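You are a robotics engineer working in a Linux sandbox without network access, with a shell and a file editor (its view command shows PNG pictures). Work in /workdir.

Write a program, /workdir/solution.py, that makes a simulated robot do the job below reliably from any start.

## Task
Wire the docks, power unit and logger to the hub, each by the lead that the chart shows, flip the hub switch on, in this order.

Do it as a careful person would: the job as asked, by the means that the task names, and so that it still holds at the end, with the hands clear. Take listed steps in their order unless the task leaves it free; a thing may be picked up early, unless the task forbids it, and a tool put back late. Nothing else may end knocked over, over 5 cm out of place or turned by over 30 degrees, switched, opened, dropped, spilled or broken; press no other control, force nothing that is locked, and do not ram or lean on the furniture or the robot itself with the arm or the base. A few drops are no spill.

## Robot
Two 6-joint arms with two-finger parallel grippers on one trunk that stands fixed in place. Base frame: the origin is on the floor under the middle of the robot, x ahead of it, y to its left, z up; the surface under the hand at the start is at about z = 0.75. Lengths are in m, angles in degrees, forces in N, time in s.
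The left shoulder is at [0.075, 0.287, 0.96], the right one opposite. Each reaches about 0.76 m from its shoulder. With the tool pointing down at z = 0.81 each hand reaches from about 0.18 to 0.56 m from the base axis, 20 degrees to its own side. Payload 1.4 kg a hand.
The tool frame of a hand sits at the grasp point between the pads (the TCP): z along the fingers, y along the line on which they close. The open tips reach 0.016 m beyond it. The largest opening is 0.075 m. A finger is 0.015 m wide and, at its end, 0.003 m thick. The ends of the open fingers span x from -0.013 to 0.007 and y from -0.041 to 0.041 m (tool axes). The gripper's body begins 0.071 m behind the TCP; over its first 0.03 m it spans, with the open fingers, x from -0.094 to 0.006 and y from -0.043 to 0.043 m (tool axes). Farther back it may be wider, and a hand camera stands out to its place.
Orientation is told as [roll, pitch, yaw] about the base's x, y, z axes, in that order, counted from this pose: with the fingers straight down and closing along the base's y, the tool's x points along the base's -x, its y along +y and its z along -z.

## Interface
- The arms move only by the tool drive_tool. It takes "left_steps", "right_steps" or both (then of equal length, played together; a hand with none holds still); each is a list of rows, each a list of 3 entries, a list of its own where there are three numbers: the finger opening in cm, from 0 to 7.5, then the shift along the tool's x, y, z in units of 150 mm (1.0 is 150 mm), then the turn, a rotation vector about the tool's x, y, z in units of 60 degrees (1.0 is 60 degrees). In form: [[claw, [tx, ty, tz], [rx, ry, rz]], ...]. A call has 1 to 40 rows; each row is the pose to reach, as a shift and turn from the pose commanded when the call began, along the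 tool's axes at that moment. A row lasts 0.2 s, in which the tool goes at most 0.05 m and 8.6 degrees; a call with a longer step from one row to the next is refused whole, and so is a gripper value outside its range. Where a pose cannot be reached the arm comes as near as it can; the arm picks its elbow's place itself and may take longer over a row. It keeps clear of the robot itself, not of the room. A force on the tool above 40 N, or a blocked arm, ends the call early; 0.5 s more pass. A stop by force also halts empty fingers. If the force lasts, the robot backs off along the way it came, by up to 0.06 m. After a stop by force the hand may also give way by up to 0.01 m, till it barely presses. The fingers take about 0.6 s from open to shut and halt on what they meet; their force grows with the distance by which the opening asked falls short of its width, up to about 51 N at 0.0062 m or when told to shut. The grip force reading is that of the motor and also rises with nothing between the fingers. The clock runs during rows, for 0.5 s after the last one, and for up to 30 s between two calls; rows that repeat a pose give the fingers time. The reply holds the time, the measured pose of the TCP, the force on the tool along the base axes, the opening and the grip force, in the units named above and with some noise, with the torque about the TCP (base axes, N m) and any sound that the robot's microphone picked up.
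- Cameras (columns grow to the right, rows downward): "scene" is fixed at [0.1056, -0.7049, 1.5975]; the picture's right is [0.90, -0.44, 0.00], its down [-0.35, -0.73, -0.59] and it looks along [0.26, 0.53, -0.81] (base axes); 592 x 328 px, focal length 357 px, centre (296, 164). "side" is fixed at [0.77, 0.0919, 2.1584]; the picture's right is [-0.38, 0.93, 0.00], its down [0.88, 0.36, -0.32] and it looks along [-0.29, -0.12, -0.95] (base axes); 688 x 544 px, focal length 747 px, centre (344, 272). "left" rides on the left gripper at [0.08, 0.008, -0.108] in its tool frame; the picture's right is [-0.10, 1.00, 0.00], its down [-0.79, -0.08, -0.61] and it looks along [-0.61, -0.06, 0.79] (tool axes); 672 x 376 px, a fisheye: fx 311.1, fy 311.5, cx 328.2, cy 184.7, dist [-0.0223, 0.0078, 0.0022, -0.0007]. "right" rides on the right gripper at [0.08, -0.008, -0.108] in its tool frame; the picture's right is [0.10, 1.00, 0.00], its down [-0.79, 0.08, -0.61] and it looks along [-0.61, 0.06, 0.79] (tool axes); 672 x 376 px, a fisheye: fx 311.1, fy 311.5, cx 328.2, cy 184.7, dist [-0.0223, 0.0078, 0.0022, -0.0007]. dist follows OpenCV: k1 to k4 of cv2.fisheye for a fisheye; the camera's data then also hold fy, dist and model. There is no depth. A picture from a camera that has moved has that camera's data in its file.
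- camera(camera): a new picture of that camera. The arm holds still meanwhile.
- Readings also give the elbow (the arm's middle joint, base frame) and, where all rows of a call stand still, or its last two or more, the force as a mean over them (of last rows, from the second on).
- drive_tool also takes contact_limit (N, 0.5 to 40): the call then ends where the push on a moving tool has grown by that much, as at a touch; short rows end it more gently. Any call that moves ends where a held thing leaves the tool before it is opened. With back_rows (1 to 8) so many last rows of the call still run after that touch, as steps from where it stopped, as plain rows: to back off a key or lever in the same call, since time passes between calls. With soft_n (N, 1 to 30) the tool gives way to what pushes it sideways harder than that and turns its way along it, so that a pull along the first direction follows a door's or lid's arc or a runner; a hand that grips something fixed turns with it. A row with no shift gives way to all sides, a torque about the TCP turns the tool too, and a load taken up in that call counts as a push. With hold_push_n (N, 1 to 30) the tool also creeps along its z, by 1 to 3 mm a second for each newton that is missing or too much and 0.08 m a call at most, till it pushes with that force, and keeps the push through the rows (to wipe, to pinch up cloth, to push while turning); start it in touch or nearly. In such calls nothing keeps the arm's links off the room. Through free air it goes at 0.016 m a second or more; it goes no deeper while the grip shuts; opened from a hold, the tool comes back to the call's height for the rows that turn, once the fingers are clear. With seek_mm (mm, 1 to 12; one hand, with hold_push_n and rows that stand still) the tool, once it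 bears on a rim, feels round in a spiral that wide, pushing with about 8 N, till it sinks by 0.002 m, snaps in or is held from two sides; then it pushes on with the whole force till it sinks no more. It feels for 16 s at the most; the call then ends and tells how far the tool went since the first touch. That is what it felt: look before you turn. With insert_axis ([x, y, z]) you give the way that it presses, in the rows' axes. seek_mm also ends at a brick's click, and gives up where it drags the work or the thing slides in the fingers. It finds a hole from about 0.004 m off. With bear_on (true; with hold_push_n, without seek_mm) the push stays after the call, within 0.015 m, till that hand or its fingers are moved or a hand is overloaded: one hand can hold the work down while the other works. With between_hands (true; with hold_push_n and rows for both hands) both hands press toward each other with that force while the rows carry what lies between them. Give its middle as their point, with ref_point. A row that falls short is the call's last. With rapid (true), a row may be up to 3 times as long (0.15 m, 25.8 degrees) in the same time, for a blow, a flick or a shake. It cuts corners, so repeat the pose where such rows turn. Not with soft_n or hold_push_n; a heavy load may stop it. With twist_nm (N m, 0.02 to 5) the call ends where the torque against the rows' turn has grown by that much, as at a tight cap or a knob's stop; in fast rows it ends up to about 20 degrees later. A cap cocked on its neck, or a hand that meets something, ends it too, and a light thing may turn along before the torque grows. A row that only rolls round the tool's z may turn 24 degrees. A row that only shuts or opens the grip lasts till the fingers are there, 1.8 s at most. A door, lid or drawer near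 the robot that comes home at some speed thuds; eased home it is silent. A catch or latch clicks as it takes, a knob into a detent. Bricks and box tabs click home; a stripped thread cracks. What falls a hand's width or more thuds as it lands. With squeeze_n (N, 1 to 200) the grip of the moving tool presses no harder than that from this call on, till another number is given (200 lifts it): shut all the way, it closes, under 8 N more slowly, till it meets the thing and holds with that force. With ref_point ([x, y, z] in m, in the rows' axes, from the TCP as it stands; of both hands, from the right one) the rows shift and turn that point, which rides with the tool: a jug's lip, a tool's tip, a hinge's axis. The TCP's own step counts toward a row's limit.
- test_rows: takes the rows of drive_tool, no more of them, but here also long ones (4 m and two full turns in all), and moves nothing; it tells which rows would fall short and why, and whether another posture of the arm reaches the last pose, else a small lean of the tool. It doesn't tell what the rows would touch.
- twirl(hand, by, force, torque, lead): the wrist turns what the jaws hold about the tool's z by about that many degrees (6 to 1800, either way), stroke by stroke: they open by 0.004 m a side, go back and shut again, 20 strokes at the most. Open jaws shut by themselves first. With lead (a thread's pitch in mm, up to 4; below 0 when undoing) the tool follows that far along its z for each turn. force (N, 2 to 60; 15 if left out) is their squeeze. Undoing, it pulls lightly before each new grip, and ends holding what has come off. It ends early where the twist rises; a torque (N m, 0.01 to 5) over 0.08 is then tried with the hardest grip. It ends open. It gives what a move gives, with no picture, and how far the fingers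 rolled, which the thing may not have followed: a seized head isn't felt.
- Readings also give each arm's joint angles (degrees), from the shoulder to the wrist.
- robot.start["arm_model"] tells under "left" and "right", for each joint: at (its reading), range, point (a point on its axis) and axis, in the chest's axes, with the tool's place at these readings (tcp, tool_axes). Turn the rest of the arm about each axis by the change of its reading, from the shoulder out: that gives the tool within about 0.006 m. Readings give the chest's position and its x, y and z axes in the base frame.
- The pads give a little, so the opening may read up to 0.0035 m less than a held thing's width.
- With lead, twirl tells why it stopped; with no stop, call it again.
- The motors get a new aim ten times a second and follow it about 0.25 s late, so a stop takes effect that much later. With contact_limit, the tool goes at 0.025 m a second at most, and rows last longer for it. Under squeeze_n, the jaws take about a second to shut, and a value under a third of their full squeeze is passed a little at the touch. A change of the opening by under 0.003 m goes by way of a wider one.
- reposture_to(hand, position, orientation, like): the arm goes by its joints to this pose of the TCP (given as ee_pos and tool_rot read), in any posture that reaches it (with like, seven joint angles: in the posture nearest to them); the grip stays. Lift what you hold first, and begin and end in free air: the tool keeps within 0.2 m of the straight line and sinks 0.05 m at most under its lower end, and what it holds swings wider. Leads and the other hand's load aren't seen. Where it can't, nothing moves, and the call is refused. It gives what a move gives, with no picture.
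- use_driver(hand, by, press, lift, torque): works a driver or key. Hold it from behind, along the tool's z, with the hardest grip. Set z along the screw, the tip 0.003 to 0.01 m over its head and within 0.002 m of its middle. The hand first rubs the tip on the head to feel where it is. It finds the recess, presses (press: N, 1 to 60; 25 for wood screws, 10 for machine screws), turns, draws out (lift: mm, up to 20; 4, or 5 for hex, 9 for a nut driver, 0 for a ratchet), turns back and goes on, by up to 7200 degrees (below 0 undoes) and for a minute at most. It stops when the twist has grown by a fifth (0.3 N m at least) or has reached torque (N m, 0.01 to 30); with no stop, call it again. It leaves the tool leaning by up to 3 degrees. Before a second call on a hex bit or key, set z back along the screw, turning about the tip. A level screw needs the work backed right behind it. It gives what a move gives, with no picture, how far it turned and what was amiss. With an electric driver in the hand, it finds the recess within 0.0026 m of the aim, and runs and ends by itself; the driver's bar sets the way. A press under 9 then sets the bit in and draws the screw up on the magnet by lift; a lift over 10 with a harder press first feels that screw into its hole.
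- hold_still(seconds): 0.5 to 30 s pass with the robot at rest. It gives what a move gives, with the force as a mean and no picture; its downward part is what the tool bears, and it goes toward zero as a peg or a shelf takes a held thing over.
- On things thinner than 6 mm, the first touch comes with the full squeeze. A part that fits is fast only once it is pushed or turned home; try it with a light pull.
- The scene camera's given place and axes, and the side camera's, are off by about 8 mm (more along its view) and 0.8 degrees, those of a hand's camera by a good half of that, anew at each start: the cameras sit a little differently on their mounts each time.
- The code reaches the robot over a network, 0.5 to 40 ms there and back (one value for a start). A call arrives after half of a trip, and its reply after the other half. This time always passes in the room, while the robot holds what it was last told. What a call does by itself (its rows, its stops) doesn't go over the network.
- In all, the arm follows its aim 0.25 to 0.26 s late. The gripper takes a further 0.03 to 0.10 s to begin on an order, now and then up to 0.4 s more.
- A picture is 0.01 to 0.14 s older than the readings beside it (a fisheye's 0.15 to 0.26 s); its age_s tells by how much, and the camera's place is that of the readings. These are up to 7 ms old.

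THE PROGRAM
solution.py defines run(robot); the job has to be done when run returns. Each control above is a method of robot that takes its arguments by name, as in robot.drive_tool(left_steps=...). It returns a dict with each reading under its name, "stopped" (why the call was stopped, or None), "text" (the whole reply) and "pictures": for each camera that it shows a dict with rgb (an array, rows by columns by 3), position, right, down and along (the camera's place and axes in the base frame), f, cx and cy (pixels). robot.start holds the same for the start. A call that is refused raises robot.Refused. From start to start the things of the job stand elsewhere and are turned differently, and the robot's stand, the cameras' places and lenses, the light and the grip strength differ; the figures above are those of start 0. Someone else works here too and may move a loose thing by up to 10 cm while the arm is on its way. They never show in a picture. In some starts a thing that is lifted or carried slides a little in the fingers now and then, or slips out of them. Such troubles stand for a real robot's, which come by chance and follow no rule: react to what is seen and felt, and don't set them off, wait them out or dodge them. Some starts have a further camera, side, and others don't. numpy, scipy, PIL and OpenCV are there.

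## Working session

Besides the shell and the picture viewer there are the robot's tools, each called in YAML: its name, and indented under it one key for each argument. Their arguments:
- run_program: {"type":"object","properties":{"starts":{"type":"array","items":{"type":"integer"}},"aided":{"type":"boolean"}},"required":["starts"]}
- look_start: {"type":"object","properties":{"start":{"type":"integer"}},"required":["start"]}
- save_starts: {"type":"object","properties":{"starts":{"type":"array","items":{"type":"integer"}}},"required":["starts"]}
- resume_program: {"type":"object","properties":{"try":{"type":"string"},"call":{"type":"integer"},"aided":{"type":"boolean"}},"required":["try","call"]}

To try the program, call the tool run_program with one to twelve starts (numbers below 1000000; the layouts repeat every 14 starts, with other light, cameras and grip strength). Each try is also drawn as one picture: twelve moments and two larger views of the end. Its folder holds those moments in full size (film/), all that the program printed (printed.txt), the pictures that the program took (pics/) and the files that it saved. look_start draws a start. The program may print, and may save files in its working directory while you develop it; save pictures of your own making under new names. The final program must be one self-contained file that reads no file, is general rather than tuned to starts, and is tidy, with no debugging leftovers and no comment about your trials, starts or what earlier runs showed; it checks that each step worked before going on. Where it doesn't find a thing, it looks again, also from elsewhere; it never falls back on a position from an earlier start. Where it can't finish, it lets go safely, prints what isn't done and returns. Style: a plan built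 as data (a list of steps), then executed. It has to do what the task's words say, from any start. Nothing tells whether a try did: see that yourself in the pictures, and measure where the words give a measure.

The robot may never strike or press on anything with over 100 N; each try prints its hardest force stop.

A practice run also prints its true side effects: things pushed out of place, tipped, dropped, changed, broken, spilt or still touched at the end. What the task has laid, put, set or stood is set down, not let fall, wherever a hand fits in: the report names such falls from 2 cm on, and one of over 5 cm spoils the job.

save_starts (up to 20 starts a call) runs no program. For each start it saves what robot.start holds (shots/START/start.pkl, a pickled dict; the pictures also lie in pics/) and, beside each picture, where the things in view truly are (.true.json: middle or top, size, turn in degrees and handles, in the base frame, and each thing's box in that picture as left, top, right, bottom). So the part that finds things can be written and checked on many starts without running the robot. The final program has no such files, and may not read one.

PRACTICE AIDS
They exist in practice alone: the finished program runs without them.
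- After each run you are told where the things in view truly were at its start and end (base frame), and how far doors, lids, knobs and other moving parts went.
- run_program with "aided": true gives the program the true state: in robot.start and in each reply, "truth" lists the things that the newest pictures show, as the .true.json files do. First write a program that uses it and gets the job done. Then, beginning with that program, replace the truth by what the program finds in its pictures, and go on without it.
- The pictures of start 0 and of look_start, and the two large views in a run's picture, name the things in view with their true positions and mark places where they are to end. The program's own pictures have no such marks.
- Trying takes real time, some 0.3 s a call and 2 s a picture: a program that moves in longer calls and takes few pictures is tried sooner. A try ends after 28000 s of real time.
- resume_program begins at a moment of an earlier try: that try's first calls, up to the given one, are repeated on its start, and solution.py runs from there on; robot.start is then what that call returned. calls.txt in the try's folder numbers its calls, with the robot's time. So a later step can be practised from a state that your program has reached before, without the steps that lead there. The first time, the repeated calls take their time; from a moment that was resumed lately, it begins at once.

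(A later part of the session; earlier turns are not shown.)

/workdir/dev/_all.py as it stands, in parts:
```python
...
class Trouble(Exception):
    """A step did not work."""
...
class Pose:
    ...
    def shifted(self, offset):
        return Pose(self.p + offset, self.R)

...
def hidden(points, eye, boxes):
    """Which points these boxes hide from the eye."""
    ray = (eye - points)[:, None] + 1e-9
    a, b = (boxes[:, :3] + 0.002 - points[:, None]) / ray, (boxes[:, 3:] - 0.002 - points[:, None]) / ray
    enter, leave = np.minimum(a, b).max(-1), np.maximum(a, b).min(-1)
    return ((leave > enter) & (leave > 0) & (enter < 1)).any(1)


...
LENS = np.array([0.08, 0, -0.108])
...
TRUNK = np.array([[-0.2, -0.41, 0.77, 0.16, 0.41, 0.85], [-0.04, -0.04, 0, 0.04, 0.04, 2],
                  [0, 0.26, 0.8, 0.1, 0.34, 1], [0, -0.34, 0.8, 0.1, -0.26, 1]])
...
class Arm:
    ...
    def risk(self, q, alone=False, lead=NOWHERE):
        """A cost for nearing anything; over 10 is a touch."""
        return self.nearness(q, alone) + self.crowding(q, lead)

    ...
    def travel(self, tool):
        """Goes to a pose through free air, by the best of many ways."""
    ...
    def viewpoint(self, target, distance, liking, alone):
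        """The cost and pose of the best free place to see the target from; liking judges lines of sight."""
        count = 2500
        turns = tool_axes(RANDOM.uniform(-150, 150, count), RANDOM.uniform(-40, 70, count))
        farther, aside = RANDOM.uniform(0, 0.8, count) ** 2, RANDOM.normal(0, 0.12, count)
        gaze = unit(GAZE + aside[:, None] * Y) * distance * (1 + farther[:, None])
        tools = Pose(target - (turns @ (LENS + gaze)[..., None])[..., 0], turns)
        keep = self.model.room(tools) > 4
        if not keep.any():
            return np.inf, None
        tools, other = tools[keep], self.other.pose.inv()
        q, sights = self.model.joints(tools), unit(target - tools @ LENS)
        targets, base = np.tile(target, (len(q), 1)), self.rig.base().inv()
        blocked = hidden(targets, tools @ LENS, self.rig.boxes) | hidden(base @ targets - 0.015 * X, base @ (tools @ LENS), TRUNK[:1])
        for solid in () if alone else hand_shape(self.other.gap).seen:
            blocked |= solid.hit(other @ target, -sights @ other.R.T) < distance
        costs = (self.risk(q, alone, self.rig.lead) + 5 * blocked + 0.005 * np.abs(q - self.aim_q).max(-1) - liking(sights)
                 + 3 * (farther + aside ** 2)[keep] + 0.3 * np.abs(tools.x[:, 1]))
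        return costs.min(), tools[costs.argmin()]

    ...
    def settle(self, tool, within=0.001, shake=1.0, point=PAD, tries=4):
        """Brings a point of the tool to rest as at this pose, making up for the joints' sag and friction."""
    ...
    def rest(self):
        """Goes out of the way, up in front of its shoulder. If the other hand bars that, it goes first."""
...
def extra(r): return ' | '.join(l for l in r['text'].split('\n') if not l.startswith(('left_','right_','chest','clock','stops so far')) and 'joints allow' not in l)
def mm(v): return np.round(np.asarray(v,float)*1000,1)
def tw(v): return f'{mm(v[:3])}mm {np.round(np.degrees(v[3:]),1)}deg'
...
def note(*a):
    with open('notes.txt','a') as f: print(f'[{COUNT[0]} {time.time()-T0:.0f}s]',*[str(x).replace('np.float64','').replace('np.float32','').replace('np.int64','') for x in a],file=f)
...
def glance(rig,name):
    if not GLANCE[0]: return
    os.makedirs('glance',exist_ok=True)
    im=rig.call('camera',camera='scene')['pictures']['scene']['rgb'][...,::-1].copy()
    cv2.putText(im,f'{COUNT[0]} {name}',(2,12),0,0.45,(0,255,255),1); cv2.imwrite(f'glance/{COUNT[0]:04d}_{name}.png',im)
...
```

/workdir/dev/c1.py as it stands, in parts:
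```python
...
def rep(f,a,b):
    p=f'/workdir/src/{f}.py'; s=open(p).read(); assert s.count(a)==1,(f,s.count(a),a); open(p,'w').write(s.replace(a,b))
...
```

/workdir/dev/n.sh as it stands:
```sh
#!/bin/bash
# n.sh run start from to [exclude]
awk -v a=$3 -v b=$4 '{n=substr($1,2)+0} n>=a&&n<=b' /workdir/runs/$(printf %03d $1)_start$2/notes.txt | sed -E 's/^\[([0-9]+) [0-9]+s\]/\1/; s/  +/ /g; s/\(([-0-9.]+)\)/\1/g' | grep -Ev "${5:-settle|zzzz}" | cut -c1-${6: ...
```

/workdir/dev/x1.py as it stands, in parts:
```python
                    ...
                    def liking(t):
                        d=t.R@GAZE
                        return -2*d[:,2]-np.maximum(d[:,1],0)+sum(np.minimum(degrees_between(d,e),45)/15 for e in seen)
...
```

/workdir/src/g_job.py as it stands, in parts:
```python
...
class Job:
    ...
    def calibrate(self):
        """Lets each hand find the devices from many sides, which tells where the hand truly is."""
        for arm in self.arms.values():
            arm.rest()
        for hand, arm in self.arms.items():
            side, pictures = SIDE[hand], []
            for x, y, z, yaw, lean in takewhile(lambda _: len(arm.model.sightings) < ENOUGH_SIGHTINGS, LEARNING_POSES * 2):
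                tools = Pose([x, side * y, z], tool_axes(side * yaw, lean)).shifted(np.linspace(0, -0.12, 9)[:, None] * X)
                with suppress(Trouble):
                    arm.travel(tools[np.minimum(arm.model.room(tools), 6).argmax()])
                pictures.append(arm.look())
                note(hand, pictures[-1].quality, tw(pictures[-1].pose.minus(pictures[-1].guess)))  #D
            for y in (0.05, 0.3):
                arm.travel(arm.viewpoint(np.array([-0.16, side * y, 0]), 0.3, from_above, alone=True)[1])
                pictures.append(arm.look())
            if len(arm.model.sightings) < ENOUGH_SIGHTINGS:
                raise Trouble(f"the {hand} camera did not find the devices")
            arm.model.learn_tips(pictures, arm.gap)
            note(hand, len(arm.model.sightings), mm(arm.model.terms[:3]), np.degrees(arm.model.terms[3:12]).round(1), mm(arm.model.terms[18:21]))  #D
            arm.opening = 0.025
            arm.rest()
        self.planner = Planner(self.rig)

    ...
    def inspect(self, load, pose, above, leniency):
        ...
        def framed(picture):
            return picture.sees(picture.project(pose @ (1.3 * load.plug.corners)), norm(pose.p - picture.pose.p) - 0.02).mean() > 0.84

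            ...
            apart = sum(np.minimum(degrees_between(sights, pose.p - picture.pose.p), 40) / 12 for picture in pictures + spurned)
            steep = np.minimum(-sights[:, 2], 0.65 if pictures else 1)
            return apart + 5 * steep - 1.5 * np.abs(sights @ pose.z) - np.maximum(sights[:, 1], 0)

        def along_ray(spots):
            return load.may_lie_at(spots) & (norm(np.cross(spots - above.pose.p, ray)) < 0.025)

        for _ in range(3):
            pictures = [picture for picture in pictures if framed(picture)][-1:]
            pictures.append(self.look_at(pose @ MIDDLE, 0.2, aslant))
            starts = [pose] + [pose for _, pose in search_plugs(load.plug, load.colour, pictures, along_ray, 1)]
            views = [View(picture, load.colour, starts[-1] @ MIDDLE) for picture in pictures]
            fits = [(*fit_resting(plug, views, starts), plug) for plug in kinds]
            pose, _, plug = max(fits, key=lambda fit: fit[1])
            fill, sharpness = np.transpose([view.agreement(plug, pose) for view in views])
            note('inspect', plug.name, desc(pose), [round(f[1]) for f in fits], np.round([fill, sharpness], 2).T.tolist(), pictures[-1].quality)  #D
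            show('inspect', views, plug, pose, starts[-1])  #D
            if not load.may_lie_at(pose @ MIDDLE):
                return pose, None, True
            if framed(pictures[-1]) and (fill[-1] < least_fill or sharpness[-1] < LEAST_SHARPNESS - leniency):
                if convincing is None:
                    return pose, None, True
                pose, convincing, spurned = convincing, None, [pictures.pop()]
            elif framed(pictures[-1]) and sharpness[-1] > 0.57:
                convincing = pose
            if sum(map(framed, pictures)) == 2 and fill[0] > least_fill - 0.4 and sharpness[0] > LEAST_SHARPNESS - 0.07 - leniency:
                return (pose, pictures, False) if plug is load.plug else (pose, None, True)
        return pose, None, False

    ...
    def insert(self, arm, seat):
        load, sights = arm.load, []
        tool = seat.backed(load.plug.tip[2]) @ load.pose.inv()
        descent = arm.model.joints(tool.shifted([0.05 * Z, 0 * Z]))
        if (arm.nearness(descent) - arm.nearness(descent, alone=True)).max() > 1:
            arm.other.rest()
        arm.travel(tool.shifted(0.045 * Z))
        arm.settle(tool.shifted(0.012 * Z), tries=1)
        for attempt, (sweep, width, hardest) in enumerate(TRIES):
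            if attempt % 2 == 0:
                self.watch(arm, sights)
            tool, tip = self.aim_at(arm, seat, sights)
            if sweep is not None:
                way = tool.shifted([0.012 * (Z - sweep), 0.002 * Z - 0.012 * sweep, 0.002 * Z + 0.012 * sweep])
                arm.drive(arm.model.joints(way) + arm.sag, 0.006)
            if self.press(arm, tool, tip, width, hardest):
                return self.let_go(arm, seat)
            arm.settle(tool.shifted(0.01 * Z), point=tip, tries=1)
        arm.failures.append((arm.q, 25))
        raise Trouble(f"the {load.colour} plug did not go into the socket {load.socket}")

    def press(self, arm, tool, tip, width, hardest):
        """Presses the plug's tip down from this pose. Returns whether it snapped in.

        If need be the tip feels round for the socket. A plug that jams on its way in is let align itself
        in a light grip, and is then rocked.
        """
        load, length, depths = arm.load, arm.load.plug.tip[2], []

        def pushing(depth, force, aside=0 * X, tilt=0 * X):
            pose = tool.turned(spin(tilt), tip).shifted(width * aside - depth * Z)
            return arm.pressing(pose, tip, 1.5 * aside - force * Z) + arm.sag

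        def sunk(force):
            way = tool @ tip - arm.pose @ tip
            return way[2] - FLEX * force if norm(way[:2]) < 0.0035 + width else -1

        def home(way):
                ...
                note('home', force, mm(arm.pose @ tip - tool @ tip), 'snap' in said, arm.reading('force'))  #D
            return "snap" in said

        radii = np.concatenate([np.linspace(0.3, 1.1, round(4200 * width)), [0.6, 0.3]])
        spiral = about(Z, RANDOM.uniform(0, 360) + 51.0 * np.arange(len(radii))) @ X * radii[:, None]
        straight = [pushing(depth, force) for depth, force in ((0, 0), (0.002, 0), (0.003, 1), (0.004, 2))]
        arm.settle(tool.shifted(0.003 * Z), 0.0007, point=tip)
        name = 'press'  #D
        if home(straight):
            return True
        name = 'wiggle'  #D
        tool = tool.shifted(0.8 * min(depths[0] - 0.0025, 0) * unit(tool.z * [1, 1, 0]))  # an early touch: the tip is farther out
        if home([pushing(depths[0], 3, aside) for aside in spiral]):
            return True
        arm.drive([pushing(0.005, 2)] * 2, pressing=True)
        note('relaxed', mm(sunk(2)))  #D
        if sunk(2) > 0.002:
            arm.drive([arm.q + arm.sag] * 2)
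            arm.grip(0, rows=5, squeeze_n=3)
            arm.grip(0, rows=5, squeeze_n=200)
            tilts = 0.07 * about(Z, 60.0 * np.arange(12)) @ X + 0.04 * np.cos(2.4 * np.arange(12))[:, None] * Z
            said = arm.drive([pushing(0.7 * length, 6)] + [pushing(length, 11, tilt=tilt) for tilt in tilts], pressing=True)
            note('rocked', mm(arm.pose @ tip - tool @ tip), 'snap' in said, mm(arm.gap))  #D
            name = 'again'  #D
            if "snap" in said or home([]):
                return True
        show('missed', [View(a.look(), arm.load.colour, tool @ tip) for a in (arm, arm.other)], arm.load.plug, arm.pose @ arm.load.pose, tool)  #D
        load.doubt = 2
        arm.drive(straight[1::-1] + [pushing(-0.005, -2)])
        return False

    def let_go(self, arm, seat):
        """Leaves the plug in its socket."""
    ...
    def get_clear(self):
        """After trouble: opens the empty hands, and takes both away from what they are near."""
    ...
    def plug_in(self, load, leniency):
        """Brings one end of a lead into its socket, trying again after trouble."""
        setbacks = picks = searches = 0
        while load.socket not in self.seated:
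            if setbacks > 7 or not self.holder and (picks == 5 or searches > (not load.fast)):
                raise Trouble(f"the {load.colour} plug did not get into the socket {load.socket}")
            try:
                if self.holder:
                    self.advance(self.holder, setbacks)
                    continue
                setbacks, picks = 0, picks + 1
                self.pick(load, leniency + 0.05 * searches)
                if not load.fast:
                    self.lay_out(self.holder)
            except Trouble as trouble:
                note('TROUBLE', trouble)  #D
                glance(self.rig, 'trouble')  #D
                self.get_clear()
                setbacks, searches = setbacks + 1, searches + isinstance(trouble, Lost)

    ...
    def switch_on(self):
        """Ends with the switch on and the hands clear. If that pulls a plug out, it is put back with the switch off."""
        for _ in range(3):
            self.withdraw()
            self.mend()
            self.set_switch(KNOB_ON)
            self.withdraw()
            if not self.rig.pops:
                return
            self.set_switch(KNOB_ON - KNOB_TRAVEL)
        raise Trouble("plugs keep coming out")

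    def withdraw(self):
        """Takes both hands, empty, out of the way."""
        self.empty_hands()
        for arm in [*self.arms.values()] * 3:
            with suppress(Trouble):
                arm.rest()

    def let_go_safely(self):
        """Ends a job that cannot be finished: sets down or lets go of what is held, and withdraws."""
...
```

View /workdir/view/a.png

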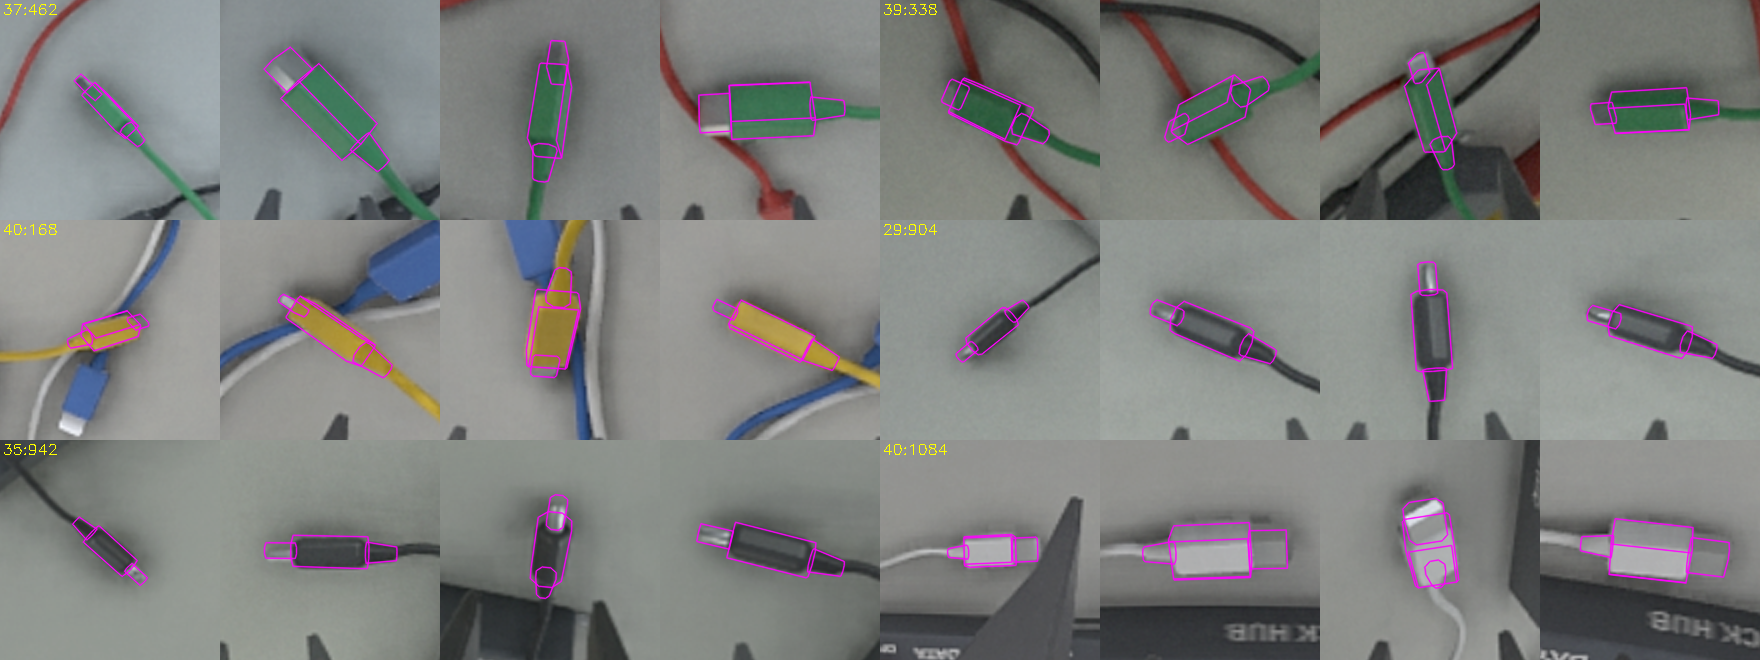

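```bash
cd /workdir/dev; ./n.sh 37 29 1160 1557 'travel|way out|settle|home|relaxed|handover|taken|watch' 210 | head -70; python3 wg.py 37 | cut -c1-150 | sed -n 7,12p
```

```text
1165 measure right 13.9 [ 0.6 0.2 -1.6] [-0. -3.3 1.3] slant 87.0 [29, 18] [[-0.18, 0.45], [-0.2, 0.5]] [(117, 0.69), (71, 0.72)]
1180 measure left 10.9 [-0.8 -0.1 0.9] [ 0.4 -2.2 -0.4] slant 121.0 [45, 32] [[-0.16, 0.51], [-0.01, 0.5]] [(50, 0.68), (66, 0.68)]
1182 plan left 1 8.6 start 1.3 seat 2.2 twist -64 47 1 1 ('left', (0, 0, -13.0), (35, 2, -25.0), 0.0, 1.7, 1.3)
1188 measure left 10.9 [-0.1 0.3 0.1] [-0.8 0.8 -1.1] slant 122.0 [28, 18] [[-0.27, 0.58], [-0.15, 0.55]] [(0, 0.0), (34, 0.77)]
1203 measure right 10.6 [1.6 0.4 2. ] [ 0.6 0.7 -0.6] slant 36.0 [53, 43] [[-0.24, 0.57], [-0.28, 0.58]] [(54, 0.78), (0, 0.0)]
1205 plan right 0 5.0 start 1.9 seat 3.1 twist -68 53 0 0
1214 measure right 10.6 [ 2.6 -0.3 -3.6] [-0.5 19.1 0.9] slant 55.0 [4, -7, 5, 5, -7] [[-0.17, 0.5], [-0.01, 0.34]] [(44, 0.58), (20, 0.5)]
1221 measure right 10.6 [-3.2 0.2 4. ] [ 0.3 16.6 1.2] slant 52.0 [8, -8, 16, 15, -3] [[-0.17, 0.46], [-0.06, 0.38]] [(47, 0.57), (27, 0.61)]
1221 aim [0.0004, 0.0002] None (array([0. , 0.5]), 0.78904754) refit [-0.1 0.2 0.3] off [-5.5 -1.2 8.2]
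1225 measure right 10.6 [-0.4 -0.3 -0.7] [ 0.3 1.2 -0.3] slant 54.0 [26, 15, 14, 13, 6] [[-0.17, 0.52], [-0.07, 0.37]] [(38, 0.49), (27, 0.63)]
1225 aim [0.0002, 0.0002] (array([1.25, 1.25]), 1.0030501) (array([-0.25, 0.5 ]), 0.80721736) refit [ 0.6 -0.3 -0.4] off [-3. -0.8 9.2]
1235 press [-2.2 -0.5 -6.8] False [-1.2, -0.8, 6.9]
1243 wiggle [-2. 0.2 -7.8] False [0.8, -0.4, 5.6]
1247 robot: stopped in row 2 (right hand): the arm was blocked; the commanded pose is now the measured one
1255 rocked [ -2.2 1.1 -11.3] False 10.6
1257 again [-1.1 0.2 -8.9] False [-2.6, 0.4, 8.5]
1269 measure right 10.6 [0.8 0.3 1.4] [0. 3. 0.1] slant 57.0 [28, 17, 12, 12, 7] [[-0.16, 0.53], [-0.04, 0.34]] [(31, 0.43), (25, 0.58)]
1269 aim [0.0002, 0.0002] (array([1.25, 2.25]), 0.91873795) (array([0. , 0.75]), 0.8191767) refit [ 0.1 -0.6 0.3] off [-2. 1.1 8.5]
1279 press [-2.9 0. -6.6] False [-0.5, 0.0, 5.2]
1287 wiggle [-2.5 0.2 -7.6] False [0.9, -1.0, 4.9]
1299 rocked [ -3.1 -0.5 -11.5] False 10.6
1301 again [-1.2 1.1 -9.1] False [3.0, -0.4, 2.5]
1305 robot: stopped in row 2 (right hand): the arm was blocked; the commanded pose is now the measured one
1316 measure right 10.6 [ 0.7 -0.2 -1.6] [-0.4 0.2 -0. ] slant 57.0 [27, 17, 13, 14, 2] [[-0.16, 0.54], [-0.01, 0.32]] [(33, 0.5), (24, 0.69)]
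1316 aim [0.0002, 0.0002] (array([0.5 , 0.75]), 0.86207914) (array([0.25, 1.25]), 0.53200525) refit [ 0.5 -0. -0.3] off [-1. -0.3 10.3]
1328 press [-2.5 0.2 -7.1] False [-1.2, 1.1, 6.3]
1334 robot: stopped in row 2 (right hand): the arm was blocked; the commanded pose is now the measured one
1338 wiggle [-2.6 0. -8.1] False [-0.2, 1.1, 5.1]
1344 robot: stopped in row 2 (right hand): the arm was blocked; the commanded pose is now the measured one
1352 rocked [ -2.3 -0.4 -13. ] False 10.6
1354 again [ 0.1 1.1 -10.7] False [-1.9, -0.1, 7.5]
1358 robot: stopped in row 2 (right hand): the arm was blocked; the commanded pose is now the measured one
1366 measure right 10.6 [ 0.9 -0.1 -1.5] [-0.1 -0.8 0.2] slant 56.0 [35, 23, 17, 16, -1] [[-0.15, 0.55], [-0.06, 0.36]] [(29, 0.45), (23, 0.66)]
1366 aim [0.0002, 0.0002] (array([1.75, 3.25]), 0.8406678) (array([0.5 , 0.75]), 0.5304751) refit [ 0. -0.7 -1.4] off [1.3 0.9 9.7]
1378 press [-2.6 0.6 -7.6] False [1.7, -0.5, 6.5]
1384 robot: stopped in row 2 (right hand): the arm was blocked; the commanded pose is now the measured one
1388 wiggle [-2.7 -0.4 -8.9] False [3.2, -0.2, 3.7]
1394 robot: stopped in row 2 (right hand): the arm was blocked; the commanded pose is now the measured one
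1402 rocked [ -3.5 -0.5 -14.1] False 10.6
1404 again [ -1.7 -0.8 -11.9] False [-0.4, 0.1, 3.3]
1410 robot: stopped in row 2 (right hand): the arm was blocked; the commanded pose is now the measured one
1423 measure right 10.6 [ 0.6 0.1 -0.7] [0.3 0.8 0.1] slant 57.0 [42, 30, 28, 27, 5] [[-0.13, 0.56], [-0.1, 0.44]] [(35, 0.52), (31, 0.56)]
1423 aim [0.0002, 0.0008] (array([0.25, 1.25]), 0.9202402) None refit [-0.6 -0.1 -0.5] off [-3.3 1.1 8.8]
1435 press [-1.7 0.5 -2.6] False [-3.5, 0.8, 7.1]
1441 wiggle [-3.7 -0.8 -7.4] False [2.5, -0.5, 4.4]
1447 robot: stopped in row 2 (right hand): the arm was blocked; the commanded pose is now the measured one
1455 rocked [ -3.9 -1.2 -13.1] False 10.6
1457 again [ -2.5 -1.3 -10.6] False [5.2, 0.2, 0.2]
1461 robot: stopped in row 2 (right hand): the arm was blocked; the commanded pose is now the measured one
1467 TROUBLE the white plug did not go into the socket logger
1469 plan right 2 15.0 start 2.3 seat 2.3 twist 74 73 17 2 ('right', (0, 0, -13.0), (123, 3, 3.0), 0.0, 2.3, 0.9) ('left', (123, 3, 3.0), (35, 2, -23.0), 0.2, 2.0, 1.1)
1479 measure right 10.6 [ 1.7 -0. -2.7] [ 0.5 0.9 -1.1] slant 58.0 [37, 26] [[-0.15, 0.52], [-0.16, 0.42]] [(60, 0.75), (0, 0.0)]
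1496 measure left 14.2 [-1.7 0.2 0.7] [ 1.5 0.9 -0.3] slant 124.0 [37, 26] [[-0.13, 0.57], [-0.01, 0.52]] [(0, 0.0), (63, 0.73)]
1498 plan left 1 7.5 start 0.8 seat 2.2 twist -123 71 2 1 ('left', (0, 0, -13.0), (35, 2, -21.0), 0.2, 1.4, 0.9)
1506 measure left 14.2 [-0.6 0. 0.6] [-3.4 -0.1 0.2] slant 124.0 [44, 35] [[-0.22, 0.56], [-0.01, 0.58]] [(0, 0.0), (47, 0.68)]
1519 measure right 11.2 [-0.2 0.4 0.5] [-0.1 -2.6 -0.1] slant 32.0 [45, 33] [[-0.29, 0.59], [-0.28, 0.62]] [(77, 0.64), (0, 0.0)]
1521 plan right 0 2.8 start 1.1 seat 1.6 twist -94 73 0 0
1530 measure right 11.2 [-0.3 0. -0.9] [-0.9 1.8 -0.5] slant 34.0 [3, -7, -6, -6, -17] [[-0.28, 0.42], [-0.05, 0.45]] [(46, 0.57), (16, 0.48)]
1530 aim [0.0004, 0.0002] None (array([-2.75, 0.25]), 0.37103727) refit [ 0.1 0.4 -0.5] off [-6.1 0.9 6.1]
1540 press [-1.6 -0.9 -5.4] False [0.8, 0.7, 6.6]
1544 robot: heard: snap
1557 ===== 7 switch_on
USB-B 21
  direct, after press n=4 mean [-2.2 -0.3 -7.7 -0.1  5.6] sd [0.5 0.5 1.8 0.9 1.1]
  wiggled ok, after press n=8 mean [-0.1 -0.3 -1.8 -1.5  8.8] sd [1.2 1.3 0.8 1.  1.7]
  wiggled ok, after wiggle n=8 mean [-2.1  0.  -7.5  0.4  5.3] sd [1.1 0.5 0.8 1.2 1.1]
  failed, after press n=9 mean [-1.6 -0.1 -4.1 -1.6  7.1] sd [1.  0.6 2.7 1.7 1.1]
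  failed, after wiggle n=9 mean [-1.  -0.5 -5.1  0.6  5.7] sd [2.5 1.2 3.2 1.4 1.2]
```

```bash
cd /workdir/dev; cat ../src/a_geom.py | sed -n 1,209p
```

```text
import re
from contextlib import suppress
from functools import lru_cache
from itertools import takewhile

import cv2
import numpy as np
from scipy.ndimage import maximum_filter, uniform_filter
from scipy.spatial import ConvexHull
from scipy.spatial.transform import Rotation

X, Y, Z = np.eye(3)
HANDS = ("left", "right")
SIDE = {"left": 1, "right": -1}
OTHER = {"left": "right", "right": "left"}
RANDOM = np.random.default_rng(0)


class Trouble(Exception):
    """A step did not work."""


class Lost(Trouble):
    """A plug was not found."""


class Obstructed(Trouble):
    """The robot would be in its own way, so the move was not made."""


# ---------------------------------------------------------------- geometry

def norm(v):
    return np.sqrt(np.einsum("...i,...i", v, v))


def dot(a, b):
    return np.einsum("...i,...i", a, b)


def unit(v):
    v = np.asarray(v, float)
    return v / np.maximum(norm(v), 1e-12)[..., None]


def spin(vector):
    """The rotation matrix of one rotation vector, or of many."""
    vector = np.asarray(vector, float)
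    if vector.ndim == 1:
        return cv2.Rodrigues(vector)[0]
    return Rotation.from_rotvec(vector.reshape(-1, 3)).as_matrix().reshape(vector.shape + (3,))


def about(axis, degrees):
    return spin(np.radians(degrees)[..., None] * axis)


def rotvec(matrix):
    return Rotation.from_matrix(matrix).as_rotvec()


def shortest_turn(a, b):
    """The rotations that take the unit vectors a to b."""
    return Rotation.from_quat(np.concatenate([np.cross(a, b), 1 + 1e-9 + dot(a, b)[..., None]], -1))


def wrapped(degrees, whole=360):
    return (degrees + whole / 2) % whole - whole / 2


def degrees_between(a, b):
    return np.degrees(np.arccos(np.clip(dot(unit(a), unit(b)), -1, 1)))


class Pose:
    """A rigid placement, or a list of them: origin p, and the axes as the columns of R."""

    def __init__(self, p=(0, 0, 0), R=np.eye(3)):
        p, R = np.asarray(p, float), np.asarray(R, float)
        shape = np.broadcast_shapes(p.shape[:-1], R.shape[:-2])
        self.p, self.R = np.broadcast_to(p, shape + (3,)), np.broadcast_to(R, shape + (3, 3))
        self.x, self.y, self.z = (self.R[..., k] for k in range(3))

    @staticmethod
    def from_axes(p, x, z):
        z = unit(z)
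        x = unit(x - dot(x, z)[..., None] * z)
        return Pose(p, np.stack([x, np.cross(z, x), z], -1))

    @staticmethod
    def join(poses):
        return Pose(np.concatenate([a.p.reshape(-1, 3) for a in poses]),
                    np.concatenate([a.R.reshape(-1, 3, 3) for a in poses]))

    def __getitem__(self, index):
        return Pose(self.p[index], self.R[index])

    def __len__(self):
        return len(self.p)

    def __matmul__(self, other):
        if isinstance(other, Pose):
            return Pose(self.p + (self.R @ other.p[..., None])[..., 0], self.R @ other.R)
        other = np.asarray(other, float)
        return other @ self.R.swapaxes(-1, -2) + (self.p if other.ndim == 1 else self.p[..., None, :])

    def rotation(self):
        return Rotation.from_matrix(np.array(self.R))

    def inv(self):
        back = self.R.swapaxes(-1, -2)
        return Pose(-(back @ self.p[..., None])[..., 0], back)

    def shifted(self, offset):
        return Pose(self.p + offset, self.R)

    def backed(self, distance):
        return self.shifted(-np.asarray(distance)[..., None] * self.z)

    def turned(self, turn, point):
        """Turned about one of its own points; the turn is in the outer axes."""
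        return Pose(self @ point - turn @ self.R @ point, turn @ self.R)

    def angle_to(self, other):
        return np.degrees(np.arccos(np.clip(((self.R * other.R).sum((-1, -2)) - 1) / 2, -1, 1)))

    def nudged(self, twist):
        return Pose(self.p + twist[..., :3], spin(twist[..., 3:]) @ self.R)

    def minus(self, other):
        return np.concatenate([self.p - other.p, rotvec(self.R @ other.R.swapaxes(-1, -2))], -1)


def anneal(score, doubt, rounds=12, count=300, first=None):
    """The vector near zero, by the covariance doubt, with the best score; and that score.

    score takes many vectors, and how far the search has come, from 0 to 1.
    """
    prior, spread = np.linalg.inv(doubt), doubt
    middle = top = np.zeros(len(doubt))
    for k in range(rounds):
        tries = RANDOM.multivariate_normal(middle, spread, count if k else first or count, check_valid="ignore")
        tries[:2] = middle, top
        scores = score(tries, k / (rounds - 1)) - 0.5 * dot(tries @ prior, tries)
        best = tries[np.argsort(-scores)[:count // 7]]
        top = best[0]
        best = best[np.sort(np.argsort(dot((best - top) @ prior, best - top))[:count // 10])]
        weights = np.linspace(1, 0.1, len(best))
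        middle = weights @ best / weights.sum()
        spread = 0.2 * spread * (k > 0 or not first) + (weights * (best - top).T) @ (best - top) / weights.sum()
    return top, float(scores.max())


DOWN = np.diag([-1.0, 1.0, -1.0])


def tool_axes(yaw, lean):
    """Fingers down, then leaned to point toward the heading yaw."""
    return about(Z, yaw) @ about(Y, -lean) @ DOWN


def box_corners(low, high):
    return np.array([[x, y, z] for x in (low[0], high[0]) for y in (low[1], high[1])
                     for z in (low[2], high[2])], float)


class Solid:
    """A convex body: its faces as planes, and points along its edges."""

    def __init__(self, corners, spacing=0.02):
        hull = ConvexHull(corners)
        self.planes = np.unique(hull.equations.round(6), axis=0)
        ends = {tuple(sorted(face[[k, k - 1]])) for face in hull.simplices for k in range(3)}
        runs = [np.linspace(a, b, int(norm(a - b) / spacing) + 2) for a, b in hull.points[list(ends)]]
        self.points = np.unique(np.concatenate(runs).round(5), axis=0)

    def distance(self, points):
        planes = self.planes.astype(points.dtype)
        return (planes[:, :3] @ points.reshape(-1, 3).T + planes[:, 3:]).max(0).reshape(points.shape[:-1])

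    def hit(self, origin, rays, margin=0.0):
        """How far each ray runs before it enters the body."""
        slope = rays @ self.planes[:, :3].T.astype(rays.dtype) + 1e-9
        reach = (margin - self.planes[:, :3] @ origin - self.planes[:, 3]).astype(rays.dtype) / slope
        enter, leave = np.where(slope < 0, reach, -9).max(-1), np.where(slope > 0, reach, 9).min(-1)
        return np.where((leave > enter) & (enter > 0), enter, 9)


@lru_cache(None)
def box_solid(*box):
    return Solid(box_corners(box[:3], box[3:]))


def box_distance(points, boxes):
    """From each point to the nearest of these upright boxes, each given by two corners."""
    flat = points.reshape(-1, 3).T.astype(np.float32, order="C")
    nearest = np.full(flat.shape[1], 9, np.float32)
    for box in boxes.astype(np.float32)[..., None]:
        out = np.maximum(box[:3] - flat, flat - box[3:])
        np.minimum(nearest, np.sqrt((np.maximum(out, 0) ** 2).sum(0)) + np.minimum(out.max(0), 0), out=nearest)
    return nearest.reshape(points.shape[:-1])


def ball_distance(points, middles, radii):
    """From each point to the nearest of these balls."""
    squares = dot(points, points)[..., None] - 2 * points @ middles.swapaxes(-1, -2) + dot(middles, middles)[..., None, :]
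    return (np.sqrt(np.maximum(squares, 0)) - radii).min(-1)
```

```bash
cd /workdir/dev; sed -n '1,39p;84,118p' ../src/b_picture.py; cat ../src/c_bench.py
```

```text
# ---------------------------------------------------------------- pictures

PAINT = {"table": (125, 125, 118), "red": (150, 30, 30), "yellow": (180, 140, 25), "green": (25, 100, 45),
         "blue": (30, 60, 150), "white": (170, 170, 165), "black": (44, 46, 54), "orange": (190, 85, 25)}


def hues(log_rgb):
    """Red against green, yellow against blue, and lightness."""
    r, g, b = np.moveaxis(log_rgb, -1, 0)
    return np.stack([r - g, (r + g) / 2 - b, 0.2 * (r + g + b)], -1).astype(np.float32)


TINT = {name: hues(np.log(np.array(rgb) + 12.0) - np.log(np.array(PAINT["table"]) + 12.0))
        for name, rgb in PAINT.items()}


class Picture:
    """A picture with its lens; pose is the camera's place in the frame worked in."""

    def __init__(self, data):
        self.rgb = np.asarray(data["rgb"])
        axes = np.column_stack([data["right"], data["down"], data["along"]])
        self.given = self.pose = Pose(data["position"], Rotation.from_matrix(axes).as_matrix())
        self.focal = np.array([data["f"], data.get("fy", data["f"])], float)
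        self.centre = np.array([data["cx"], data["cy"]], float)
        self.dist = data.get("dist")
        self.log = cv2.GaussianBlur(np.log(self.rgb.astype(np.float32) + 12), (0, 0), 0.7)
        height, width = self.rgb.shape[:2]
        grid = np.stack(np.meshgrid(np.arange(0, width, 2), np.arange(0, height, 2)), -1)
        self.rays = (self.ray(grid) @ self.pose.R).astype(np.float32)
        inside = ((grid > 2) & (grid < [width - 4, height - 4])).all(-1) & (self.rays[..., 2] > 0.53)
        self.depth = np.where(inside, 9, 0).astype(np.float32)
        self.behind = {colour: ~inside for colour in PAINT}
        self.likeness = lru_cache(None)(self.colour_likeness)
        self.tool = None

    def bend(self, angle):
        a2, k = angle * angle, self.dist
        return 1 + a2 * (k[0] + a2 * (k[1] + a2 * (k[2] + a2 * k[3])))
    def colour_likeness(self, colour):
        """For each pixel, from 0 to 1: how much it looks like a lead of this colour."""
        tones = hues(self.log)
        rays = self.rays @ self.pose.R.T
        spot = self.pose.p + rays * self.pose.p[2] / np.maximum(-rays[..., 2:], 1e-3)
        free = self.depth > 5
        table = free & (np.abs(spot[..., 0]) < 0.25) & (np.abs(spot[..., 1]) < 0.5)
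        level = np.median(tones[::2, ::2][table if table.sum() > 500 else self.depth > 0], 0)
        plain = np.where(free, tones[::2, ::2, 2], level[2])[::2, ::2]
        plain = cv2.medianBlur(np.clip(128 + 150 * (plain - level[2]), 0, 255).astype(np.uint8), 23)
        light = tones[..., 2] - level[2] - (cv2.resize(plain, tones.shape[1::-1]) - 128.0) / 150
        chroma = tones[..., :2] - level[:2]
        if colour == "black":
            like = -light / 0.3 - 0.4 - 3 * np.maximum(norm(chroma) - 0.25, 0)
        elif colour == "white":
            like = light / 0.12 - 0.1 - 5 * np.maximum(norm(chroma) - 0.15, 0)
        else:
            tint = TINT[colour][:2] / norm(TINT[colour][:2]) ** 2
            like = 2 * chroma @ tint - 2.5 * np.abs(chroma @ [tint[1], -tint[0]]) - 0.15
        return np.clip(like, 0, 1).astype(np.float32)

    def edge_offsets(self, pixels, normals, reach):
        """How far along its normal each run of pixels lies from an edge, and how clear that is."""
        steps = np.arange(-reach - 1, reach + 1.1, 0.5)
        profile = self.sample(pixels[:, None] + steps[:, None, None] * normals[:, None, None]).mean(2)
        slope, steps = norm(profile[:, 2:] - profile[:, :-2]), steps[1:-1]
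        peaks = np.zeros_like(slope)
        peaks[:, 1:-1] = slope[:, 1:-1] * (slope[:, 1:-1] >= np.maximum(slope[:, 2:], slope[:, :-2]))
        best = (np.minimum(peaks, 0.3) * np.exp(-(steps / reach) ** 2)).argmax(1).clip(1, len(steps) - 2)
        rows = np.arange(len(best))
        before, top, after = (slope[rows, best + k] for k in (-1, 0, 1))
        between = np.clip(0.5 * (before - after) / np.minimum(before - 2 * top + after, -1e-6), -1, 1)
        return steps[best] + 0.5 * between, peaks[rows, best]


# ---------------------------------------------------------------- the devices
# The bench frame lies on the table under the middle of the hub's row of sockets, with x
# toward the docks. The devices are screwed down in one set; where it stands is found by sight.

WORK_AREA = np.array([0.46, -0.07, 0.75])  # in the base frame: the search for the bench begins here
BEVEL = 0.0015
DOCK_Y = {"red": 0.15, "yellow": 0.05, "green": -0.05, "blue": -0.15}
UNIT_Y = {"power unit": 0.276, "logger": -0.276}
PORT_Y = {"POWER": 0.085, "1": 0.051, "2": 0.017, "3": -0.017, "4": -0.051, "DATA": -0.085}
HUB_TOP, DEVICE_TOP = 0.0268, 0.0257
HOUSINGS = np.array([[-0.0375, -0.1296, 0, 0.0237, 0.1296, HUB_TOP]]
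                    + [[0.0551, y - 0.0368, 0, 0.0935, y + 0.0368, DEVICE_TOP] for y in DOCK_Y.values()]
                    + [[-0.0038, y - 0.0375, 0, 0.1056, y + 0.0375, DEVICE_TOP] for y in UNIT_Y.values()])
MICE = np.array([[0.097, y - 0.037, 0, 0.212, y + 0.037, 0.045] for y in DOCK_Y.values()])
DEVICES = np.vstack([HOUSINGS, MICE])
SOCKETS = {**{name: np.array([0, y, HUB_TOP]) for name, y in PORT_Y.items()},
           **{name + " dock": np.array([0.0742, y, DEVICE_TOP]) for name, y in DOCK_Y.items()},
           **{name: np.array([0.0216, y, DEVICE_TOP]) for name, y in UNIT_Y.items()}}
MOUTHS = {"power unit": (0.0055, 0.0055), "logger": (0.0126, 0.0086), **{name + " dock": (0.0102, 0.0048) for name in DOCK_Y}}
MOUTH_RISE = 0.001  # a socket's dark mouth is seen this much above the housing's rounded edges
HOUSING_PAINT = ["black", *DOCK_Y, "white", "white"]
KNOB = np.array([-0.02, -0.122, 0, 0.012, -0.108, 0.041])
KNOB_ON, KNOB_TRAVEL = np.array([0, -0.115, 0.041]), 0.013 * X  # the middle of its top, and its way from OFF to there
CHART = np.array([0.21, -0.22, 0, 0.4, 0.22, 0.3])
SHADE = np.array([-0.042, -0.135, 0, 0.06, 0.135, 0.001]), np.array([0.03, -0.19, 0, 0.21, 0.19, 0.001])
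MAINS_CORDS = np.array([[0.105, y - 0.016, 0, 0.16, y + 0.016, 0.015] for y in UNIT_Y.values()])
FIXTURES = np.vstack([DEVICES, KNOB, CHART, *SHADE, MAINS_CORDS])
FIXTURE_PAINT = ([[paint] for paint in HOUSING_PAINT] + [[paint, "white", "black"] for paint in DOCK_Y]
                 + [["red", "yellow"], list(PAINT)] + [["black"]] * 4)


def housing_edges():
    """Short pieces of the housings' edges: middle, half length, both faces' normals, weight."""
    pieces = []

    def add(start, end, first, second, weight):
        start, end = (np.array(p) - BEVEL * (first + second) for p in (start, end))
        trim = 0.004 * unit(end - start)
        start, end = start + trim, end - trim
        count = max(1, round(norm(end - start) / 0.018))
        for k in range(count):
            step = (end - start) / count
            pieces.append([*(start + step * (k + 0.5)), *step / 2, *first, *second, weight])

    for (x0, y0, _, x1, y1, top), paint in zip(HOUSINGS, HOUSING_PAINT):
        add((x0, y0, 0), (x0, y1, 0), -Z, -X, 0.3)
        for x, ahead in ((x0, -X), (x1, X)):
            add((x, y0, top), (x, y1, top), Z, ahead, 1)
        for y, aside in ((y0, -Y), (y1, Y)):
            add((x0, y, top), (x1, y, top), Z, aside, 1)
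            add((x0, y, 0), (x0, y, top), aside, -X, 1)
            if paint not in DOCK_Y:
                add((x1, y, 0), (x1, y, top), aside, X, 1)
    return np.array(pieces)


EDGES = housing_edges()


def hidden(points, eye, boxes):
    """Which points these boxes hide from the eye."""
    ray = (eye - points)[:, None] + 1e-9
    a, b = (boxes[:, :3] + 0.002 - points[:, None]) / ray, (boxes[:, 3:] - 0.002 - points[:, None]) / ray
    enter, leave = np.minimum(a, b).max(-1), np.maximum(a, b).min(-1)
    return ((leave > enter) & (leave > 0) & (enter < 1)).any(1)


def visible_edges(picture):
    middle, half, first, second = np.split(EDGES[:, :12], 4, 1)
    view = unit(picture.pose.p - middle)
    facing = np.column_stack([(view * first).sum(1), (view * second).sum(1)])
    crease = facing.min(1) > 0
    out = unit(np.cross(half, view))
    out *= np.sign((out * (first + second)).sum(1))[:, None]
    out[crease] = unit(first + second)[crease]
    points = middle + BEVEL * out
    runs = picture.project(points[:, None] + half[:, None] * np.linspace(-0.8, 0.8, 7)[:, None])
    along = runs[:, -1] - runs[:, 0]
    keep = ((facing.max(1) > 0) & (np.abs(facing).min(1) > 0.12) & ~hidden(points, picture.pose.p, DEVICES)
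            & (norm(along) > 3) & picture.sees(runs, norm(points - picture.pose.p)[:, None]).all(1))
    weight = EDGES[:, 12] * np.where(crease, 0.6, 1)
    return points[keep], runs[keep], unit(along[keep] @ [[0, 1], [-1, 0]]), weight[keep]


def fit_camera(picture, guess, doubt, reaches):
    """Moves the camera until the housings' edges fall on the picture's.

    guess and doubt are its pose and covariance beforehand. Returns how many pieces agree, what
    share of those in view they are, and the information matrix of what was seen.
    """
    prior = np.linalg.inv(doubt)
    for reach in reaches:
        points, runs, normals, weight = visible_edges(picture)
        if len(points) < 8:
            return 0, 0.0, np.zeros((6, 6))
        offsets, strength = picture.edge_offsets(runs, normals, reach)
        found = runs[:, 3] + normals * offsets[:, None]
        weight = weight * np.minimum(strength / 0.12, 1) * (strength > 0.04)

        def misfit(pose):
            return ((picture.project(points, pose) - found) * normals).sum(1)

        for scale in np.array([0.6, 0.6, 0.3, 0.3]) * reach:
            miss = misfit(picture.pose)
            moved = picture.pose.nudged(1e-5 * np.eye(6)).inv() @ points
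            slope = (dot(picture.project(moved, Pose()) - found, normals) - miss).T / 1e-5
            w = weight / (scale * (1 + (miss / scale) ** 2)) ** 2
            information = slope.T @ (slope * w[:, None])
            pull = slope.T @ (w * miss) + prior @ picture.pose.minus(guess)
            picture.pose = picture.pose.nudged(-np.linalg.solve(information + prior, pull))
    agree = int(((np.abs(misfit(picture.pose)) < 0.8) & (weight > 0)).sum())
    return agree, agree / len(points), information


def centre_on_mouth(picture, socket, obstacle):
    """Turns the camera until the socket's mouth falls on its place. Returns whether that was seen, past the obstacle's corners."""
    middle, half = SOCKETS[socket] + MOUTH_RISE * Z, np.array([*MOUTHS.get(socket, (0, 0)), 0]) / 2
    sight, grid = middle - picture.pose.p, np.array([[x, y, 0] for x in np.linspace(-1, 1, 7) for y in np.linspace(-1, 1, 7)])
    mouth, box = middle + 0.85 * half * grid, np.concatenate([obstacle.min(0) - 0.002, obstacle.max(0) + 0.002])
    inside, ring = picture.project(mouth), picture.project(middle + (half + 0.004) * grid[np.abs(grid).max(1) == 1])
    if (socket not in MOUTHS or unit(sight)[2] > -0.17 or hidden(mouth, picture.pose.p, box[None]).any()
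            or not picture.sees(ring, norm(sight) - 0.015).all()):
        return False
    unlike = np.minimum(norm(picture.log - np.median(picture.sample(ring), 0)), 1.2)
    shifts = 0.25 * np.stack(np.meshgrid(range(-18, 19), range(-18, 19)), -1).reshape(-1, 1, 2)
    contrast = picture.sample(inside + shifts, unlike).mean(1) - 1.5 * picture.sample(ring + shifts, unlike).mean(1)
    best = (contrast - 0.003 * dot(shifts, shifts)[:, 0]).argmax()
    picture.mouth = shifts[best, 0], contrast[best]  #D
    if contrast[best] < 0.05 or np.abs(shifts[best]).max() > 4.4:
        return False
    turn = shortest_turn(picture.ray(picture.project(middle) + shifts[best, 0]), unit(sight))
    picture.pose = Pose(picture.pose.p, turn.as_matrix() @ picture.pose.R)
    return True


def match_bench(picture, doubt):
    """Moves the camera until the housings' tops fall on their colours; returns how well they do."""
    shares = np.array([[a, b, 1] for a in (0.1, 0.5, 0.9) for b in np.linspace(0.05, 0.95, 6)])
    points = (HOUSINGS[:, None, :3] + shares * (HOUSINGS[:, None, 3:] - HOUSINGS[:, None, :3])).reshape(-1, 3)
    tints = np.repeat([TINT[paint] for paint in HOUSING_PAINT], len(shares), 0)
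    tones = hues(picture.log)
    tones -= np.median(tones[::2, ::2][picture.depth > 5], 0)

    def score(twists, _):
        pixels = picture.project(picture.pose.nudged(twists).inv() @ points, Pose())
        match = np.minimum(dot(picture.sample(pixels, tones), tints) / dot(tints, tints), 0.8) - 0.3
        return 3 * (match * picture.sees(pixels)).sum(-1)

    twist, best = anneal(score, doubt, 14, first=20000)
    picture.pose = picture.pose.nudged(twist)
    return best
```

```bash
cd /workdir/dev; cat > c10.py <<'EOF'
from c1 import *
rep(A,'''        blocked = hidden(targets, tools @ LENS, self.rig.boxes) | hidden(base @ targets - 0.015 * X, base @ (tools @ LENS), TRUNK[:1])
''','''        grazing = sum(hidden(base @ targets, base @ (tools @ LENS), TRUNK[:1] + margin * np.array([0, 0, 0, 1, 0, 1]))
                      for margin in (0.005, 0.017, 0.03))
        blocked = hidden(targets, tools @ LENS, self.rig.boxes)
''')
rep(A,'''        costs = (self.risk(q, alone, self.rig.lead) + 5 * blocked + 0.005 * np.abs(q - self.aim_q).max(-1) - liking(sights)
                 + 3 * (farther + aside ** 2)[keep] + 0.3 * np.abs(tools.x[:, 1]))
''','''        costs = (self.risk(q, alone, self.rig.lead) + 5 * blocked + 2.5 * grazing - liking(sights)
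                 + 0.005 * np.abs(q - self.aim_q).max(-1) + 3 * (farther + aside ** 2)[keep] + 0.3 * np.abs(tools.x[:, 1]))
''')
rep(G,'''            pictures = [picture for picture in pictures if framed(picture)][-1:]
''','''            spurned += [picture for picture in pictures if not framed(picture)]
            pictures = [picture for picture in pictures if framed(picture)][-1:]
''')
rep(G,'pose, convincing, spurned = convincing, None, [pictures.pop()]','pose, convincing, spurned = convincing, None, spurned + [pictures.pop()]')
# jams
rep(G,'''        load, sights = arm.load, []
        tool = seat.backed''','''        load, sights, outcomes = arm.load, [], []
        tool = seat.backed''')
rep(G,'''            if self.press(arm, tool, tip, width, hardest):
                return self.let_go(arm, seat)
            arm.settle(tool.shifted(0.01 * Z), point=tip, tries=1)
''','''            outcomes.append(self.press(arm, tool, tip, width, hardest))
            if "home" in outcomes:
                return self.let_go(arm, seat)
            arm.settle(tool.shifted(0.01 * Z), point=tip, tries=1)
            if outcomes.count("jammed") == 2:
                break
''')
rep(G,'''Returns whether it snapped in.
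''','''Returns "home" if it snapped in, else "jammed" or "missed".
''')
rep(G,'''        if home(straight):
            return True
''','''        if home(straight):
            return "home"
''')
rep(G,'''for aside in spiral]):
            return True
''','''for aside in spiral]):
            return "home"
''')
rep(G,'''        if sunk(2) > 0.002:
''','''        jammed = sunk(2) > 0.002
        if jammed:
''')
rep(G,'''or home([]):
                return True
''','''or home([]):
                return "home"
''')
rep(G,'''[pushing(-0.005, -2)])
        return False
''','''[pushing(-0.005, -2)])
        return "jammed" if jammed else "missed"
''')
# numeric breakdowns
rep('a_geom','''# ---------------------------------------------------------------- geometry
''','''SETBACKS = (Trouble, ValueError, IndexError, cv2.error)  # a fit that breaks down is tried again, like any step


# ---------------------------------------------------------------- geometry
''')
rep(G,'''            except Trouble as trouble:
                note('TROUBLE', trouble)  #D
                glance(self.rig, 'trouble')  #D
''','''            except SETBACKS as trouble:
                note('TROUBLE', trouble if isinstance(trouble, Trouble) else 'BUG ' + traceback.format_exc()[-900:])  #D
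                glance(self.rig, 'trouble')  #D
''')
rep(G,'''            except Trouble as trouble:
                note('STUCK', trouble)  #D
''','''            except SETBACKS as trouble:  #D
                note('STUCK', trouble if isinstance(trouble, Trouble) else 'BUG ' + traceback.format_exc()[-900:])  #D
''')
rep(G,'''        except Trouble as trouble:
            job.let_go_safely()''','''        except SETBACKS as trouble:
            job.let_go_safely()''')
EOF
python3 c10.py; grep -n "except\|suppress" ../src/g_job.py
```

```text
57:                with suppress(Trouble):
515:                with suppress(Trouble):
524:            with suppress(Trouble):
558:            except SETBACKS as trouble:
603:            except Trouble as trouble:
643:            except SETBACKS as trouble:  #D
700:            except Trouble as trouble:
721:            with suppress(Trouble):
726:        with suppress(Trouble):
751:        except SETBACKS as trouble:
```

```bash
cd /workdir/dev; cat > c11.py <<'EOF'
from c1 import *
rep(G,'''            except SETBACKS as trouble:  #D
                note('STUCK', trouble if isinstance(trouble, Trouble) else 'BUG ' + traceback.format_exc()[-900:])  #D
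''','''            except SETBACKS:
                note('STUCK', why())  #D
''')
rep(G,'''                note('TROUBLE', trouble if isinstance(trouble, Trouble) else 'BUG ' + traceback.format_exc()[-900:])  #D
''','''                note('TROUBLE', why())  #D
''')
rep(G,'''            except Trouble as trouble:
                note('TROUBLE', trouble)  #D
                self.get_clear()
                if self.sureness''','''            except SETBACKS:
                note('TROUBLE', why())  #D
                self.get_clear()
                if self.sureness''')
rep(G,'''            except Trouble as trouble:
                note('TROUBLE', trouble)  #D
                self.get_clear()
        raise Trouble("the switch''','''            except SETBACKS:
                note('TROUBLE', why())  #D
                self.get_clear()
        raise Trouble("the switch''')
rep(G,'''        for arm in self.arms.values():
            arm.rest()
        for hand, arm in self.arms.items():
''','''        self.withdraw()
        for hand, arm in self.arms.items():
''')
rep(G,'''            arm.opening = 0.025
            arm.rest()
''','''            arm.opening = 0.025
            self.withdraw()
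''')
rep(G,'''                arm.travel(arm.viewpoint(np.array([-0.16, side * y, 0]), 0.3, from_above, alone=True)[1])
''','''                with suppress(Trouble):
                    arm.travel(arm.viewpoint(np.array([-0.16, side * y, 0]), 0.3, from_above, alone=True)[1])
''')
rep('dbg','def mm(v):','''def why():
    import sys; e=sys.exc_info()[1]; return e if isinstance(e,Trouble) else 'BUG '+traceback.format_exc()[-900:]
def mm(v):''')
EOF
python3 c11.py; sed -n '/def set_switch/,/def switch_on/p' ../src/g_job.py
```

```text
    def set_switch(self, goal):
        """Slides the knob until it is seen at this end of its travel."""
        slides, seen = 0, []
        while slides < 5 and len(seen) < 5:
            try:
                knob = self.find_knob(seen)
                way = goal[0] - knob[0]
                if way * np.sign(goal[0] - KNOB_ON[0] + KNOB_TRAVEL[0] / 2) < (0.0018 if slides < 2 else 0.0035):
                    return
                slides += 1
                self.slide_knob(knob, way, 2 + 2 * slides)
            except SETBACKS:
                note('TROUBLE', why())  #D
                self.get_clear()
        raise Trouble("the switch could not be set")

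    def switch_on(self):
```

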